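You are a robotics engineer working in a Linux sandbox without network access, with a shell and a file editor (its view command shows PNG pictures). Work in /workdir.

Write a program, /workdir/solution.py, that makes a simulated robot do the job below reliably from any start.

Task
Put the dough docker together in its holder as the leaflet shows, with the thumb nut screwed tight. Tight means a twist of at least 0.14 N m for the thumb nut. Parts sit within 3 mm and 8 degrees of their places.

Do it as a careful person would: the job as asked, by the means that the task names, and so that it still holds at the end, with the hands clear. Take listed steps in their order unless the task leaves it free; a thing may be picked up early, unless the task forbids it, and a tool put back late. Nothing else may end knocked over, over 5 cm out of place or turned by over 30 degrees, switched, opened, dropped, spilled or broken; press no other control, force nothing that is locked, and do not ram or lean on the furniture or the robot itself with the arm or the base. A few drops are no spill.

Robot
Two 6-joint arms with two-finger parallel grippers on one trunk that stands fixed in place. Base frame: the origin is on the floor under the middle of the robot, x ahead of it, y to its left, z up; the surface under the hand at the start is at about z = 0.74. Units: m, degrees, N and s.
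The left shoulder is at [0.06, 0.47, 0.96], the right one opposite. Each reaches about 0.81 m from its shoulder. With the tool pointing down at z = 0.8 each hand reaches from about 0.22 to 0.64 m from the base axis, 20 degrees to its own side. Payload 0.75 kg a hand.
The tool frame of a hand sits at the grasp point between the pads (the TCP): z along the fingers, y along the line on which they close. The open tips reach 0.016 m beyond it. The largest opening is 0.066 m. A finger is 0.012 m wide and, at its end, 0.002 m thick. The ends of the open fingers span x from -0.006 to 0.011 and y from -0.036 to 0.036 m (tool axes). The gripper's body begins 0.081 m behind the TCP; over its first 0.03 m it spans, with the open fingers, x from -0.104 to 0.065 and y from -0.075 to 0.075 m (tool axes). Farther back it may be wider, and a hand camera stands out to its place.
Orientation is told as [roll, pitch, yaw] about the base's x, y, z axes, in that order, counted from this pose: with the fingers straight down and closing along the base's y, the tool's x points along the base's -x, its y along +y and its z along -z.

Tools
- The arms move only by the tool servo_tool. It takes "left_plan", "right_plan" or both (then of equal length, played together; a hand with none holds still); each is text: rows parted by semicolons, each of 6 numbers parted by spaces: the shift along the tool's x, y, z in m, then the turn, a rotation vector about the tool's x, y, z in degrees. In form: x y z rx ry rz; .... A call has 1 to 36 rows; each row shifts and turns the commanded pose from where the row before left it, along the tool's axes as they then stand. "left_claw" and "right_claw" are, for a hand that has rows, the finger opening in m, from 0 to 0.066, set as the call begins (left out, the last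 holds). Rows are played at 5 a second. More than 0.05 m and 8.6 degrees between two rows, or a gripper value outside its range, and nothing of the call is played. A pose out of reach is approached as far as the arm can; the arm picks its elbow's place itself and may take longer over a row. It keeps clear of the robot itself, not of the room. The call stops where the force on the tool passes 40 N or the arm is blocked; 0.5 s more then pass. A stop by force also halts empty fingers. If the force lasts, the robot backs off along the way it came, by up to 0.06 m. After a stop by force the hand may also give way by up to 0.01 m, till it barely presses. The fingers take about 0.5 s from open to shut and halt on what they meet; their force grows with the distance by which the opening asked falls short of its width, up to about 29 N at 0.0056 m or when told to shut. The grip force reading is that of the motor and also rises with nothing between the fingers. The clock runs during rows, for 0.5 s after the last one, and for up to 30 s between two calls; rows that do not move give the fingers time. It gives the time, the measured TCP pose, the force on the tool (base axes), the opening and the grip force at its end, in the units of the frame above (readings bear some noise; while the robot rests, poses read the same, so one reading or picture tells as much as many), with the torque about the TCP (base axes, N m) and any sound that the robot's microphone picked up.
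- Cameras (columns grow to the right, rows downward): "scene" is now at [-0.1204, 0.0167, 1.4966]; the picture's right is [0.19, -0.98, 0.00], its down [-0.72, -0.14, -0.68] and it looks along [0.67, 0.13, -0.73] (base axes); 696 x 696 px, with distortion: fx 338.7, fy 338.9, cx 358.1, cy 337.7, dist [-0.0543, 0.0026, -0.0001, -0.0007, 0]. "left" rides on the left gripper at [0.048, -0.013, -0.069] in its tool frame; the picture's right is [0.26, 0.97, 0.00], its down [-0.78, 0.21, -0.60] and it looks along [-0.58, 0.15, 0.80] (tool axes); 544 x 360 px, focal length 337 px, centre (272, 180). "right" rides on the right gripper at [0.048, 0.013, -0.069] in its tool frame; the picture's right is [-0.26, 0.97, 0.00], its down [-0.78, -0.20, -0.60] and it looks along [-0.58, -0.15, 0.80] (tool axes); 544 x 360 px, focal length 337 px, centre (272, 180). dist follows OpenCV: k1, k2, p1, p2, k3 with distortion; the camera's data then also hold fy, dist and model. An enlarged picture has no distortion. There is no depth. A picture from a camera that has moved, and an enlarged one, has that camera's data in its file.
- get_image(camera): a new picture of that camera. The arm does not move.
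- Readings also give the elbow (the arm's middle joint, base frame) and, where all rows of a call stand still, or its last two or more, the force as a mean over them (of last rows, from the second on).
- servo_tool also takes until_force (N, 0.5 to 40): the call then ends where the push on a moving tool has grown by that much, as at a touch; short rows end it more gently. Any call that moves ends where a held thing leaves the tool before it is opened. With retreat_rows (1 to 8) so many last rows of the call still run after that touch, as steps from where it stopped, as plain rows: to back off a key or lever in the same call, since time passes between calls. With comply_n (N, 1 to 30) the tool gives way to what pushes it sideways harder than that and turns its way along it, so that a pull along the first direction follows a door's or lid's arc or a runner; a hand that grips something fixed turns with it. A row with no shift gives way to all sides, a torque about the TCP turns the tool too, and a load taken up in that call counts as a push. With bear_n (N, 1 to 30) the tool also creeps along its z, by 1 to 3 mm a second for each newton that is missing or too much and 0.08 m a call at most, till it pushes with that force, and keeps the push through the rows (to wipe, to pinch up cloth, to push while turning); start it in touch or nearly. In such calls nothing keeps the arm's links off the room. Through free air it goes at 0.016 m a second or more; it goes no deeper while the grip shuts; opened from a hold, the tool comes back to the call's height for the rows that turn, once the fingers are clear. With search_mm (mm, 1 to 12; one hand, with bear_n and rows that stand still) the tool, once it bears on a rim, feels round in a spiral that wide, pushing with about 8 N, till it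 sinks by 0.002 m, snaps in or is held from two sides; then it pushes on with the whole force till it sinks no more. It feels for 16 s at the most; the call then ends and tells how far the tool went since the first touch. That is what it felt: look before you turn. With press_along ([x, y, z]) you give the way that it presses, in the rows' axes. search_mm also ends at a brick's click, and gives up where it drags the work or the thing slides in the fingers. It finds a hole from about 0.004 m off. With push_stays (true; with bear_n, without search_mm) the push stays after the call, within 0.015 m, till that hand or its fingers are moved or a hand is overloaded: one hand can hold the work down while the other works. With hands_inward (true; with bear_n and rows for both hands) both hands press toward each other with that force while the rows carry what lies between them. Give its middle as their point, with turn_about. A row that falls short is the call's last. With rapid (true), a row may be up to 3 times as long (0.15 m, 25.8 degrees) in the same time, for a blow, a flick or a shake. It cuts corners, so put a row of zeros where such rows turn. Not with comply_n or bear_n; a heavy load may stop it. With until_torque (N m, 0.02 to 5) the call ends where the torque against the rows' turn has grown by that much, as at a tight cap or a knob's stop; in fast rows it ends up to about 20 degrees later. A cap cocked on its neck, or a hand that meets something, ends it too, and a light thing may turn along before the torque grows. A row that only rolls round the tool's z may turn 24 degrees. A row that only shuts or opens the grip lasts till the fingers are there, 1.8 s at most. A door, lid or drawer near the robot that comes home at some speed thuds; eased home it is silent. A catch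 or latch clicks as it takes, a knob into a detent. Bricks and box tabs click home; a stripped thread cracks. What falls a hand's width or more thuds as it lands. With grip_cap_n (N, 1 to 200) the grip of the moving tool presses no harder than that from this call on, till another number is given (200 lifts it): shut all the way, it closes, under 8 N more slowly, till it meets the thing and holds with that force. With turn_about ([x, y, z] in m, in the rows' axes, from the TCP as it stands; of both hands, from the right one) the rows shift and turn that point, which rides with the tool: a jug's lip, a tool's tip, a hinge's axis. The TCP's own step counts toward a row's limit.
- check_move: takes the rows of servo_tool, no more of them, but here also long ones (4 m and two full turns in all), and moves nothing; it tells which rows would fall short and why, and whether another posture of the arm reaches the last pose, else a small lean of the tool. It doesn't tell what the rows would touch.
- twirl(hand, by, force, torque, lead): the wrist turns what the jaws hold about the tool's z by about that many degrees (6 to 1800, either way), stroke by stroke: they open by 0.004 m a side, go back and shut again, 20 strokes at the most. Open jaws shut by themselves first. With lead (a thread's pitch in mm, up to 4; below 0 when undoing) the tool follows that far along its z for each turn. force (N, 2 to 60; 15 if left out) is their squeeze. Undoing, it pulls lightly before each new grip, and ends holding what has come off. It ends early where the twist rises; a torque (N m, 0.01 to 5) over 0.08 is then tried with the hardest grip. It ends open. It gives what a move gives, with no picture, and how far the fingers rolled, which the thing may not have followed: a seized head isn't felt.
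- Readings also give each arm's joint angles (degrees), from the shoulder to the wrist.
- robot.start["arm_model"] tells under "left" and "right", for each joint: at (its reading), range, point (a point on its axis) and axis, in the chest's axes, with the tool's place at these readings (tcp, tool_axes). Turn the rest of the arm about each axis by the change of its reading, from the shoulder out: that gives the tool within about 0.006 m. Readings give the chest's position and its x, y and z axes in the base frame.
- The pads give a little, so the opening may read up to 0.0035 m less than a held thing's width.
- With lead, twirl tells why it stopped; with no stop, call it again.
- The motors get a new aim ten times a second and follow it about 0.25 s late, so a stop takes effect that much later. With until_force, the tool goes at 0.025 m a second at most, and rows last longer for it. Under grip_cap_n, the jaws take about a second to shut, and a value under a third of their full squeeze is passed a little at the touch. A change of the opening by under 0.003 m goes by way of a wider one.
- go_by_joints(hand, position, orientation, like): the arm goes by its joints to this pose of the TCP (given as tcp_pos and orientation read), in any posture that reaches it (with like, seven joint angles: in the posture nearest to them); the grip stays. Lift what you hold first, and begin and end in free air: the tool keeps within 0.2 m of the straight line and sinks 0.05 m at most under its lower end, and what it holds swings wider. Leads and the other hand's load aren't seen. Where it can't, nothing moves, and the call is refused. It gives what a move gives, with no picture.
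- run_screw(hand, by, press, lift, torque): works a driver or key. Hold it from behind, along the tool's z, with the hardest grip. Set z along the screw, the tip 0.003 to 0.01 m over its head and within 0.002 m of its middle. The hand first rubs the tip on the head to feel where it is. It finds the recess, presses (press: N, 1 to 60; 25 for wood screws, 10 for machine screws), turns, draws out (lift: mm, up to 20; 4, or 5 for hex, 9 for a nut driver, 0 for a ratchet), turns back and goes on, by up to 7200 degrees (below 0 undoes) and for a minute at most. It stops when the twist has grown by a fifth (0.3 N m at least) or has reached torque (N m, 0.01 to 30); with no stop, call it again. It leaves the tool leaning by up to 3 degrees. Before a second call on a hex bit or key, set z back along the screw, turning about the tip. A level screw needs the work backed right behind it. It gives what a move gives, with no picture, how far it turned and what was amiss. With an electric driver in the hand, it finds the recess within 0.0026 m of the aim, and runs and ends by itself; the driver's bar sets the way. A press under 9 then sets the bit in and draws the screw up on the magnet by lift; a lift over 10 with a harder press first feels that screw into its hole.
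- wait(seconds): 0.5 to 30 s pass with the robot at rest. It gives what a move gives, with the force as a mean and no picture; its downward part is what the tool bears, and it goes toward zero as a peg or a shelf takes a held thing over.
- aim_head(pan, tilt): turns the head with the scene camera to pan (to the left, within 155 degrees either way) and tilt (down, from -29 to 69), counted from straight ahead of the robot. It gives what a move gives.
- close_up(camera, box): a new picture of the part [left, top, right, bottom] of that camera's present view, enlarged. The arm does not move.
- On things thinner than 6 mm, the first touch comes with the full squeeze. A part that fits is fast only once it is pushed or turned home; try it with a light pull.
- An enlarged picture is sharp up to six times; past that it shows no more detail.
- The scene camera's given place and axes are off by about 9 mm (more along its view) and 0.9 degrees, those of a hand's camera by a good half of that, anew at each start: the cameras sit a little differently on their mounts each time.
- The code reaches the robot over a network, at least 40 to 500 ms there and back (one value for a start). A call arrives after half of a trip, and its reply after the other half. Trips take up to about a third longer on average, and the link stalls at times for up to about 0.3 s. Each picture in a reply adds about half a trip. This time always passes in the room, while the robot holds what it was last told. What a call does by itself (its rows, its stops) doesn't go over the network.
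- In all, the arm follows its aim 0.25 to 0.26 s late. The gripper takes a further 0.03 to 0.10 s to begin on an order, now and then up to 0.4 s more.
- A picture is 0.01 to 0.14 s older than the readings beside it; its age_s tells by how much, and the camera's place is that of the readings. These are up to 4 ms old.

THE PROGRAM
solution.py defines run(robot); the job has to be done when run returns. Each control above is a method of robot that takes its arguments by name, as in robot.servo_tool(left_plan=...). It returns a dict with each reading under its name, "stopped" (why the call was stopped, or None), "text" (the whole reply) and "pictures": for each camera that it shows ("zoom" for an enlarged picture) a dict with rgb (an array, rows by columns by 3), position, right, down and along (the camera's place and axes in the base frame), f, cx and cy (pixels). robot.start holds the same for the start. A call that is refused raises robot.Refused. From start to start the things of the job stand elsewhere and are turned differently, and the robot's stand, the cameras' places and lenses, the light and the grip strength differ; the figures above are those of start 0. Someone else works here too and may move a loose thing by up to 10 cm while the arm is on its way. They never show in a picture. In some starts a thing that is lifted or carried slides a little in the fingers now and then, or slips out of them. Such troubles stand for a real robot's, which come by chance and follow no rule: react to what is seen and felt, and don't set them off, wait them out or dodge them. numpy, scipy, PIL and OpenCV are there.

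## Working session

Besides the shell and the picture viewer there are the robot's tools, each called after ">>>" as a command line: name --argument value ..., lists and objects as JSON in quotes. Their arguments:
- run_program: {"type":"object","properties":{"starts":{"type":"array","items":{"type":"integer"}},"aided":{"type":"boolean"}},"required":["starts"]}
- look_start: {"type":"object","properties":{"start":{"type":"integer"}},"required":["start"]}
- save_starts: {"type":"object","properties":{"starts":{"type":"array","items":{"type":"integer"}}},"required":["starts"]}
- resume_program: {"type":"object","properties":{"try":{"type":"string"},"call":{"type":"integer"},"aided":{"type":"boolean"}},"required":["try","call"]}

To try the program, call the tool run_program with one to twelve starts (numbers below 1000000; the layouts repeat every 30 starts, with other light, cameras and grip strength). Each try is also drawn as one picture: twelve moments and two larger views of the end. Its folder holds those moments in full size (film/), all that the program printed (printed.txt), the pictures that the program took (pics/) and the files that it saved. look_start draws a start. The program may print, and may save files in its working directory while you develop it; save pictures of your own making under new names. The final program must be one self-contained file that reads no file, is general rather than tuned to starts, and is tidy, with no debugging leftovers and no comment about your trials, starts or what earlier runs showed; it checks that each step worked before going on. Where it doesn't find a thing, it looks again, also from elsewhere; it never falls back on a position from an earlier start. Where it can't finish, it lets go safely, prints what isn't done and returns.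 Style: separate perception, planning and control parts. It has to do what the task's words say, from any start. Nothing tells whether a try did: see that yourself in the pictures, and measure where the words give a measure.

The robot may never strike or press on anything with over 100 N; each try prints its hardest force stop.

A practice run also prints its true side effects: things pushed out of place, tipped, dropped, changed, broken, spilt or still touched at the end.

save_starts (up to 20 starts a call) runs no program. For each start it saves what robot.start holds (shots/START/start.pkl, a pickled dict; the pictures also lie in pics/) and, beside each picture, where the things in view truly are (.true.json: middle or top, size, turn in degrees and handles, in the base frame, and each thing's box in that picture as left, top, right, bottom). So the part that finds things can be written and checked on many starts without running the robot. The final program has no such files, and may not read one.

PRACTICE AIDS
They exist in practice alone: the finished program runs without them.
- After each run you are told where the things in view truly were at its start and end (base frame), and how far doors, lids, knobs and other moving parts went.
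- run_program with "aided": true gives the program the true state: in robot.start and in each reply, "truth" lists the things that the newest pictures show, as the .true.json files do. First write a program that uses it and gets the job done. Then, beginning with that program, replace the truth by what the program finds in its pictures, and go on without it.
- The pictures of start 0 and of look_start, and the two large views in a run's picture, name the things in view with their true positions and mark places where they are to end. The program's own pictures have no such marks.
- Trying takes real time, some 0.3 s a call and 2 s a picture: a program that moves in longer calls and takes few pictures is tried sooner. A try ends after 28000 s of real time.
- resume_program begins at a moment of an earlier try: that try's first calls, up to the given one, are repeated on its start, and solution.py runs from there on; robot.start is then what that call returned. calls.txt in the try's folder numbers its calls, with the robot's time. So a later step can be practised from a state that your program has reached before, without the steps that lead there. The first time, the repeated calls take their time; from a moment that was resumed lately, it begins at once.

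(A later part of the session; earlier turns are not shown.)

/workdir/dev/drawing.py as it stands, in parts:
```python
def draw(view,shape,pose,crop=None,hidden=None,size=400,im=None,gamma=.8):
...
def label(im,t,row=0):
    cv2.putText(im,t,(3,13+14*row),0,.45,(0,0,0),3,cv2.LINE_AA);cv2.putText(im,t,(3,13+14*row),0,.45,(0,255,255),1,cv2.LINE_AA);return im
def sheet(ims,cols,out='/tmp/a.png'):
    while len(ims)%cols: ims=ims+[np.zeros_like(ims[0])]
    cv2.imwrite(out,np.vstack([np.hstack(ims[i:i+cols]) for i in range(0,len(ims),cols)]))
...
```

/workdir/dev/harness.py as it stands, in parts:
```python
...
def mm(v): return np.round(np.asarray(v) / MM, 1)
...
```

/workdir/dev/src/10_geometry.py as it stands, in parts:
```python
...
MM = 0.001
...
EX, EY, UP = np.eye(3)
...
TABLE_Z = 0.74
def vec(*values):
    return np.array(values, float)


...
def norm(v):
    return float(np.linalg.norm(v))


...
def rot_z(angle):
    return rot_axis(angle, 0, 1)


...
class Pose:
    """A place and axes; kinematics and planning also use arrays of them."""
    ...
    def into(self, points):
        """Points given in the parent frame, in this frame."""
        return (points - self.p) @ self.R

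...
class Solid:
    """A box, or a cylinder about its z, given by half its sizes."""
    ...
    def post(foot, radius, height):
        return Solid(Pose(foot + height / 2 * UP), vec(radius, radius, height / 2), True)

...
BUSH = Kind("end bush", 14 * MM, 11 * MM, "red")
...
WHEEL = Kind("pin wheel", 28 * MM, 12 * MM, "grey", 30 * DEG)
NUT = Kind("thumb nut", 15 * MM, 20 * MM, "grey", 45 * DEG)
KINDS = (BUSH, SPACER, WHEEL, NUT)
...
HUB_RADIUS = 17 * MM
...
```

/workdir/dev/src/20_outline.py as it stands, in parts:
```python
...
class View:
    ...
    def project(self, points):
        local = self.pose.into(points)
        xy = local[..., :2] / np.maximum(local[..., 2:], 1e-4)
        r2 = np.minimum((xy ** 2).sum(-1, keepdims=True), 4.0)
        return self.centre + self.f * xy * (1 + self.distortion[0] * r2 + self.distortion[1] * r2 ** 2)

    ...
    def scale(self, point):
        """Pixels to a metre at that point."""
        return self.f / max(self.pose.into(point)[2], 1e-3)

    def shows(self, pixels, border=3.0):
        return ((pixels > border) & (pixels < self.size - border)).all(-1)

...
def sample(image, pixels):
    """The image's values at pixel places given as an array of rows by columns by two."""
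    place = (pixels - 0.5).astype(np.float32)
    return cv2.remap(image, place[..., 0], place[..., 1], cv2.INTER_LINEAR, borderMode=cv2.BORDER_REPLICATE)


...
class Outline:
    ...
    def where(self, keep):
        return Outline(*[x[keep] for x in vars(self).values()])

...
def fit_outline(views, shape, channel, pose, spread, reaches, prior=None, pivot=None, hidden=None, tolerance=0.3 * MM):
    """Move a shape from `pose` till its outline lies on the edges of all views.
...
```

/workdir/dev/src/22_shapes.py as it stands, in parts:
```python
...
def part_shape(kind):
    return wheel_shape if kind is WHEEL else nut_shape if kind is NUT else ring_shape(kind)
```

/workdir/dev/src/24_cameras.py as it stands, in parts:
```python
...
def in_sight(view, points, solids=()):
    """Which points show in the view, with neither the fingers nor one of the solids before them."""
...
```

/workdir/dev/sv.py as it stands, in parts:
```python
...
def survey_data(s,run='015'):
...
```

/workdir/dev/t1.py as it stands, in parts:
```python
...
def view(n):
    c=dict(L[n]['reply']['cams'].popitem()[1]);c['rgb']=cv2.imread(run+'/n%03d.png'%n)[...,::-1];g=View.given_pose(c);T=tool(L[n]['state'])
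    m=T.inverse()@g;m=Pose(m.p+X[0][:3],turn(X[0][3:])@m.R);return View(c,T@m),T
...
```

View /tmp/a.png

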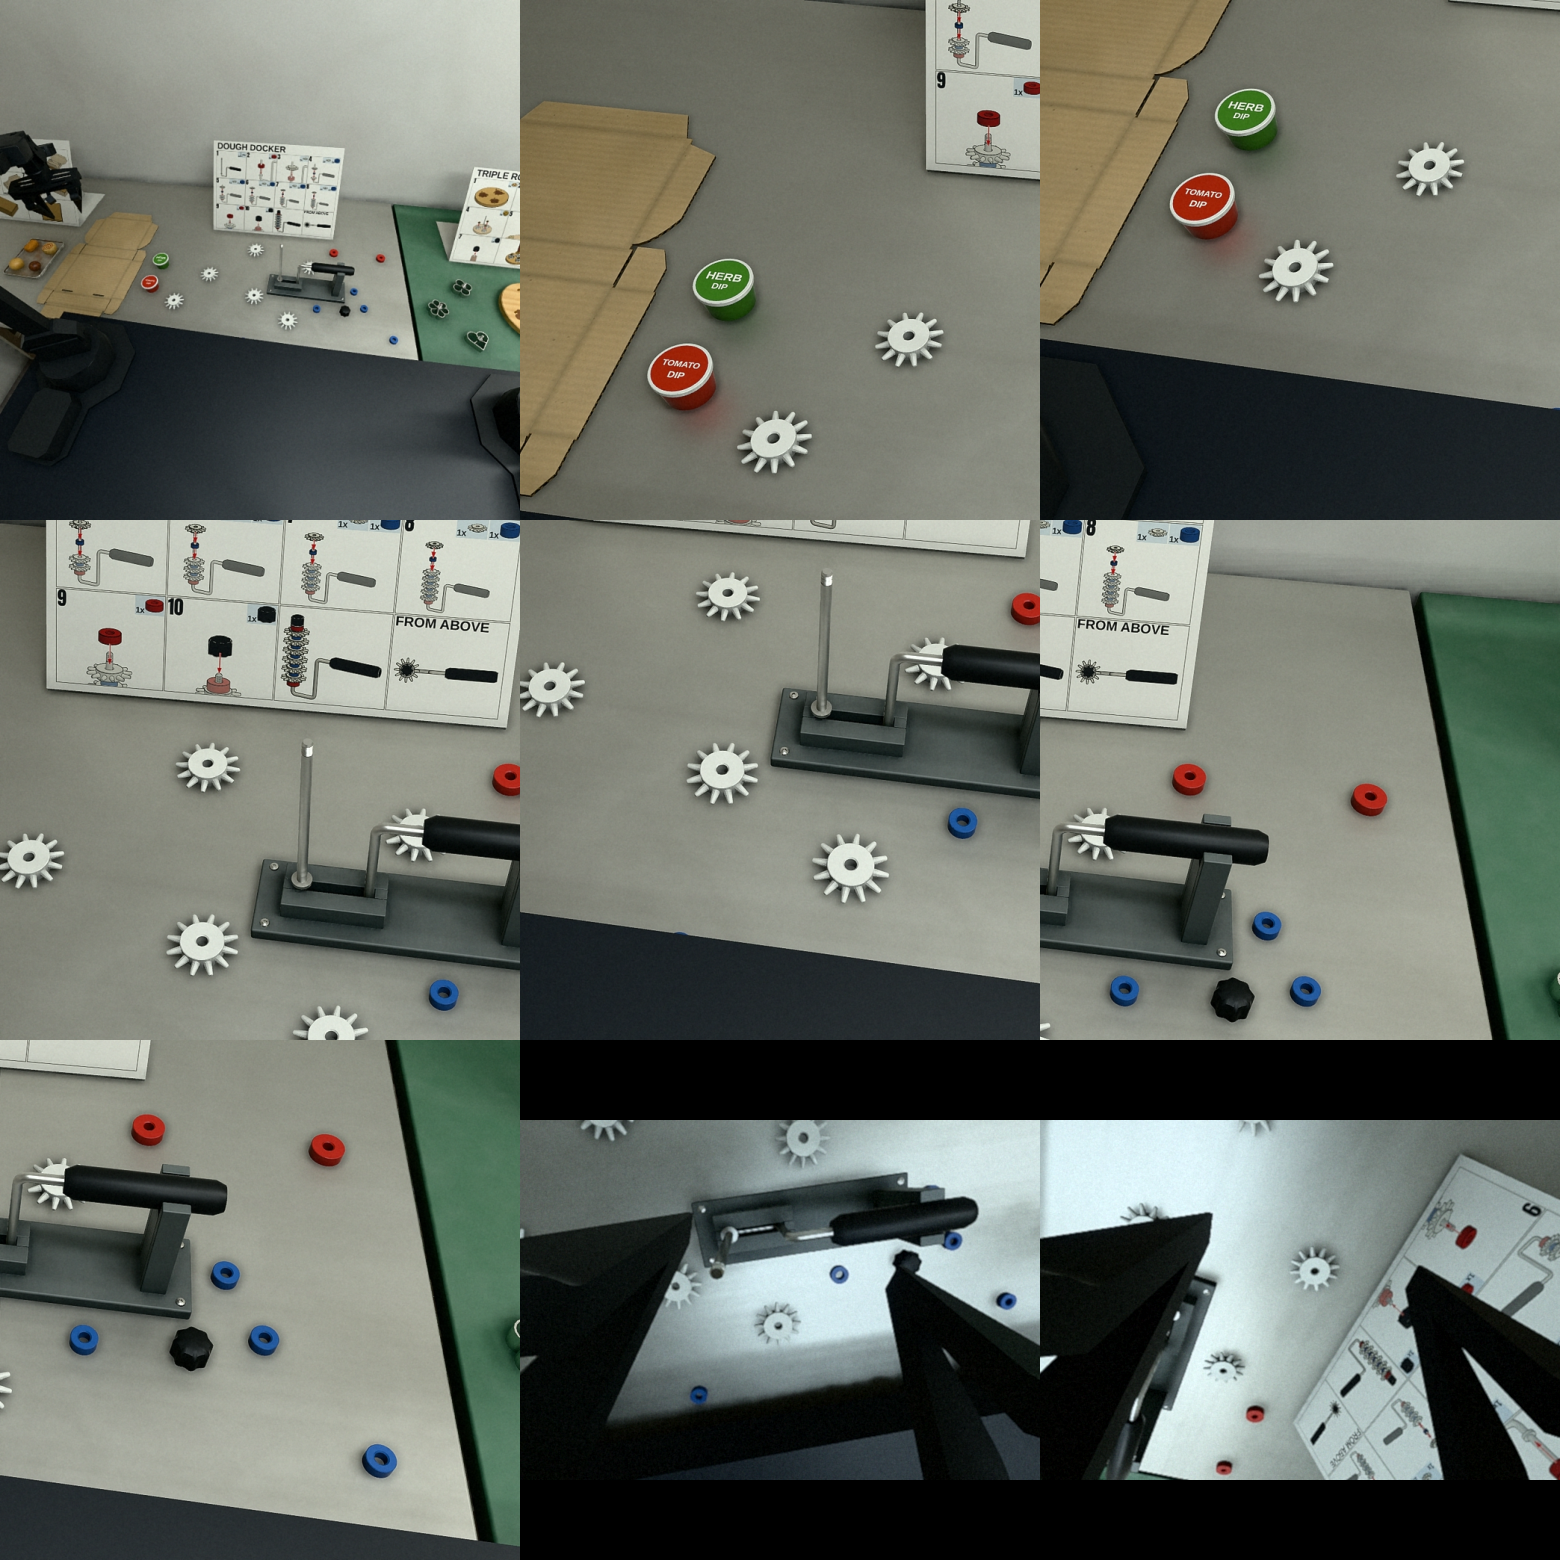

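```bash
cd /workdir && cat > dev/src/26_survey.py <<'E'


# ---- Finding things anywhere on the table ----------------------------------------------

@dataclass(eq=False)
class Part:
    kind: Kind
    pose: Pose

    @property
    def solid(self):
        return Solid.post(self.pose.p - self.kind.height / 2 * UP, self.kind.radius, self.kind.height)


class Chart:
    """A view redrawn as the table seen from straight above; rows run along x and columns along y."""

    LOW, HIGH = vec(0.15, -0.75), vec(0.9, 0.75)

    def __init__(self, view, grain, height):
        self.grain, self.z = grain, TABLE_Z + height
        coarse = self._grid(self.LOW, self.HIGH, 0.02).reshape(-1, 3)
        shown = coarse[in_sight(view, coarse), :2]
        self.low, high = (shown.min(0) - 0.03, shown.max(0) + 0.03) if len(shown) else (self.LOW, self.LOW + 0.1)
        points = self._grid(self.low, high, grain)
        pixels = view.project(points)
        self.valid = view.shows(pixels, 1) & (view.pose.into(points)[..., 2] > 0) & (points[..., 0] > self.LOW[0])
        self.rgb = sample(view.rgb, pixels).astype(np.float32)

    def _grid(self, low, high, grain):
        x, y = np.meshgrid(np.arange(low[0], high[0], grain), np.arange(low[1], high[1], grain), indexing="ij")
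        return np.stack([x, y, np.full_like(x, self.z)], -1)

    def offsets(self, reach):
        """The x and y of a filter's cells about its middle."""
        steps = np.arange(-round(reach / self.grain), round(reach / self.grain) + 1) * self.grain
        return np.meshgrid(steps, steps, indexing="ij")

    @staticmethod
    def filtered(image, kernel):
        return cv2.filter2D(image, -1, (kernel / np.abs(kernel).sum()).astype(np.float32))

    def peaks(self, response, least, spacing, most=12):
        """The places and cells where the response peaks, the strongest first."""
        response = np.where(self.valid, response, 0)
        cells = np.argwhere((response > least) & (response == maximum_filter(response, int(2 * spacing / self.grain))))
        cells = sorted(map(tuple, cells), key=lambda cell: -response[cell])[:most]
        return [(np.r_[self.low + self.grain * vec(*cell), self.z], cell) for cell in cells]

    def standing_out(self, image, inner, outer):
        """By how much a disc exceeds the ring around it, in at least three of the ring's quarters."""
        x, y = self.offsets(outer + 5 * MM)
        radius = np.hypot(x, y)
        ring = (radius > outer) & (radius < outer + 5 * MM)
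        quarters = [self.filtered(image, ring & (a * x >= 0) & (b * y >= 0)) for a in (1, -1) for b in (1, -1)]
        return self.filtered(image, radius < inner) - np.sort(quarters, 0)[2]

    def candidates(self, kind):
        """Poses at which a part of that kind may lie."""
        r, g, b = self.rgb.transpose(2, 0, 1)
        light = np.log(self.rgb.max(-1) + 25)
        if kind is WHEEL:
            x, y = self.offsets(kind.radius)
            pins = (np.hypot(x, y) > HUB_RADIUS + 3 * MM) & (np.hypot(x, y) < kind.radius - MM)
            waves = [self.filtered(light, pins * wave(12 * np.arctan2(y, x))) for wave in (np.cos, np.sin)]
            spread = np.sqrt(np.maximum(self.filtered(light ** 2, pins) - self.filtered(light, pins) ** 2, 0))
            return [Pose(place, rot_z((np.arctan2(waves[1][cell], waves[0][cell]) + half) / 12))
                    for place, cell in self.peaks(np.hypot(*waves) / (spread + 0.02), 0.4, 0.03) for half in (0, np.pi)]
        if kind is NUT:
            peaks = self.peaks(self.standing_out(-light, 12 * MM, 21 * MM), 0.5, 0.02)
            return [Pose(place, rot_z(k * kind.period / 3)) for place, _ in peaks for k in range(3)]
        colour = (r - np.maximum(g, b) if kind is BUSH else b - r) / (r + g + b + 60)
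        return [Pose(place) for place, _ in self.peaks(self.standing_out(colour, kind.radius, kind.radius + 6 * MM), 0.06, 0.02)]


def on_table(view, kind, pose):
    """The upright pose on the table that lies on the same line of sight."""
    ray = pose.p - view.pose.p
    return Pose(view.pose.p + ray * (TABLE_Z + kind.height / 2 - view.pose.p[2]) / ray[2], rot_z(pose.yaw))


def spot_parts(view, solids):
    """The parts that a view shows on the table, where the solids do not hide them."""
    chart, parts = Chart(view, MM, 8 * MM), []
    for kind in KINDS:
        guesses = [guess for guess in chart.candidates(kind) if in_sight(view, guess.p[None], solids)[0]]
        fits = [fit_outline([view], part_shape(kind), kind.channel, on_table(view, kind, guess),
                            vec(6 * MM, 6 * MM, 6 * MM, 0.03, 0.03, 0.15), vec(3, 2, 1.5, 1) * MM,
                            hidden=behind_fingers, tolerance=0.5 * MM) for guess in guesses]
        for fit in sorted(fits, key=lambda fit: -fit.support):
            pose = on_table(view, kind, fit.pose)
            if fit.support > SPOTTED and all(norm(pose.p - part.pose.p) > 18 * MM for part in parts):
                parts.append(Part(kind, pose))
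                parts[-1].fit = fit  #DEV
    return parts


SPOTTED = 0.3
E
cat > dev/t13.py <<'E'
exec(open('/workdir/dev/sv.py').read())
import time
ims=[];stats={}
for s in range(10):
    d=survey_data(s);found=set()
    for cam,views in(('scene',d['tiles']),('hand',d['hand'])):
      for v in views:
        t=time.time();P=spot_parts(v,[]);dt=time.time()-t
        offs=[min((p.pose.p-c for k,c,y in d['parts'] if k is p.kind),key=norm) for p in P if p.fit.support>.6]
        off=np.median(offs,0) if offs else np.zeros(3)
        for p in P:
            i=min((i for i,x in enumerate(d['parts']) if x[0] is p.kind),key=lambda i:norm(p.pose.p-off-d['parts'][i][1]));e=norm(p.pose.p-off-d['parts'][i][1])
            ok=e<.014 if cam=='scene' else e<.022
            stats.setdefault((cam,p.kind.name,ok),[]).append(round(p.fit.support,2))
            if ok and cam=='scene' and p.fit.support>.55: found.add(i)
            if (not ok and p.fit.support>.45) or (ok and p.fit.support<.6):
                try: ims.append(label(label(draw(v,part_shape(p.kind),p.fit.pose,size=130,crop=(v.project(p.pose.p),.08*v.scale(p.pose.p))),f'{s} {ok} {p.fit.support:.2f}'),p.kind.name[-6:],1))
                except Exception as x: print(x)
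    print(s,'missing',[(d['parts'][i][0].name,mm(d['parts'][i][1]-d['holder'].p)[:2],d['parts'][i][1][0]) for i in range(14) if i not in found],round(dt,2))
for k in sorted(stats): x=np.sort(stats[k]);print(k,len(x),x[:10] if k[2] else x[-10:],np.median(x))
sheet(ims[:96],12)
E
python3 dev/t13.py
```

```text
0 missing [('pin wheel', array([-178.,   51.]), np.float64(0.222)), ('pin wheel', array([142.,  59.]), np.float64(0.542)), ('pin wheel', array([-167.,  139.]), np.float64(0.233)), ('thumb nut', array([ -81., -194.]), np.float64(0.319))] 1.04
1 missing [('pin wheel', array([ 81., -88.]), np.float64(0.481)), ('thumb nut', array([ -64., -194.]), np.float64(0.336)), ('wheel spacer', array([-194.,   75.]), np.float64(0.206))] 1.71
2 missing [('wheel spacer', array([  73., -132.]), np.float64(0.523))] 1.17
3 missing [('wheel spacer', array([  96., -207.]), np.float64(0.546)), ('thumb nut', array([ -50., -125.]), np.float64(0.4))] 1.56
4 missing [('end bush', array([ 98., -71.]), np.float64(0.598)), ('thumb nut', array([ -37., -344.]), np.float64(0.463)), ('wheel spacer', array([  86., -222.]), np.float64(0.586))] 1.8
5 missing [('pin wheel', array([-189., -146.]), np.float64(0.211)), ('pin wheel', array([-173.,  137.]), np.float64(0.227)), ('wheel spacer', array([  82., -226.]), np.float64(0.482)), ('pin wheel', array([  90., -132.]), np.float64(0.49)), ('thumb nut', array([-106., -112.]), np.float64(0.294))] 1.29
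6 missing [('pin wheel', array([87., -4.]), np.float64(0.487)), ('thumb nut', array([-57.,   9.]), np.float64(0.343)), ('wheel spacer', array([-195.,  247.]), np.float64(0.205))] 1.05
7 missing [('pin wheel', array([  73., -156.]), np.float64(0.523)), ('thumb nut', array([ -97., -269.]), np.float64(0.353))] 1.4
8 missing [('wheel spacer', array([67., -2.]), np.float64(0.467)), ('thumb nut', array([  71., -348.]), np.float64(0.471)), ('wheel spacer', array([  68., -164.]), np.float64(0.468))] 1.12
9 missing [('pin wheel', array([117., -94.]), np.float64(0.567)), ('thumb nut', array([-106., -169.]), np.float64(0.344))] 1.12
('hand', 'end bush', False) 6 [0.31 0.34 0.53 0.54 0.59 0.64] 0.535
('hand', 'end bush', True) 18 [0.39 0.6  0.62 0.65 0.66 0.67 0.68 0.7  0.7  0.71] 0.705
('hand', 'pin wheel', True) 31 [0.73 0.74 0.82 0.83 0.86 0.86 0.87 0.88 0.89 0.89] 0.93
('hand', 'thumb nut', False) 44 [0.44 0.45 0.46 0.46 0.46 0.47 0.48 0.5  0.51 0.52] 0.365
('hand', 'thumb nut', True) 10 [0.35 0.35 0.38 0.39 0.43 0.67 1.   1.   1.   1.  ] 0.55
('hand', 'wheel spacer', False) 5 [0.33 0.43 0.54 0.56 0.57] 0.54
('hand', 'wheel spacer', True) 48 [0.43 0.54 0.58 0.58 0.59 0.59 0.6  0.6  0.6  0.6 ] 0.71
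('scene', 'end bush', False) 16 [0.32 0.32 0.32 0.32 0.33 0.33 0.33 0.33 0.34 0.36] 0.32
('scene', 'end bush', True) 39 [0.82 0.83 0.83 0.84 0.84 0.84 0.86 0.86 0.87 0.88] 0.91
('scene', 'pin wheel', True) 116 [0.64 0.73 0.74 0.78 0.8  0.8  0.81 0.82 0.85 0.85] 0.94
('scene', 'thumb nut', False) 34 [0.39 0.39 0.39 0.4  0.4  0.46 0.48 0.48 0.49 0.5 ] 0.34
('scene', 'thumb nut', True) 18 [0.3  0.3  0.33 0.34 0.35 0.36 0.37 0.37 0.37 0.38] 0.375
('scene', 'wheel spacer', False) 10 [0.3  0.31 0.32 0.32 0.35 0.41 0.46 0.49 0.55 0.62] 0.38
('scene', 'wheel spacer', True) 105 [0.3  0.34 0.36 0.37 0.37 0.51 0.69 0.72 0.75 0.76] 0.91
```

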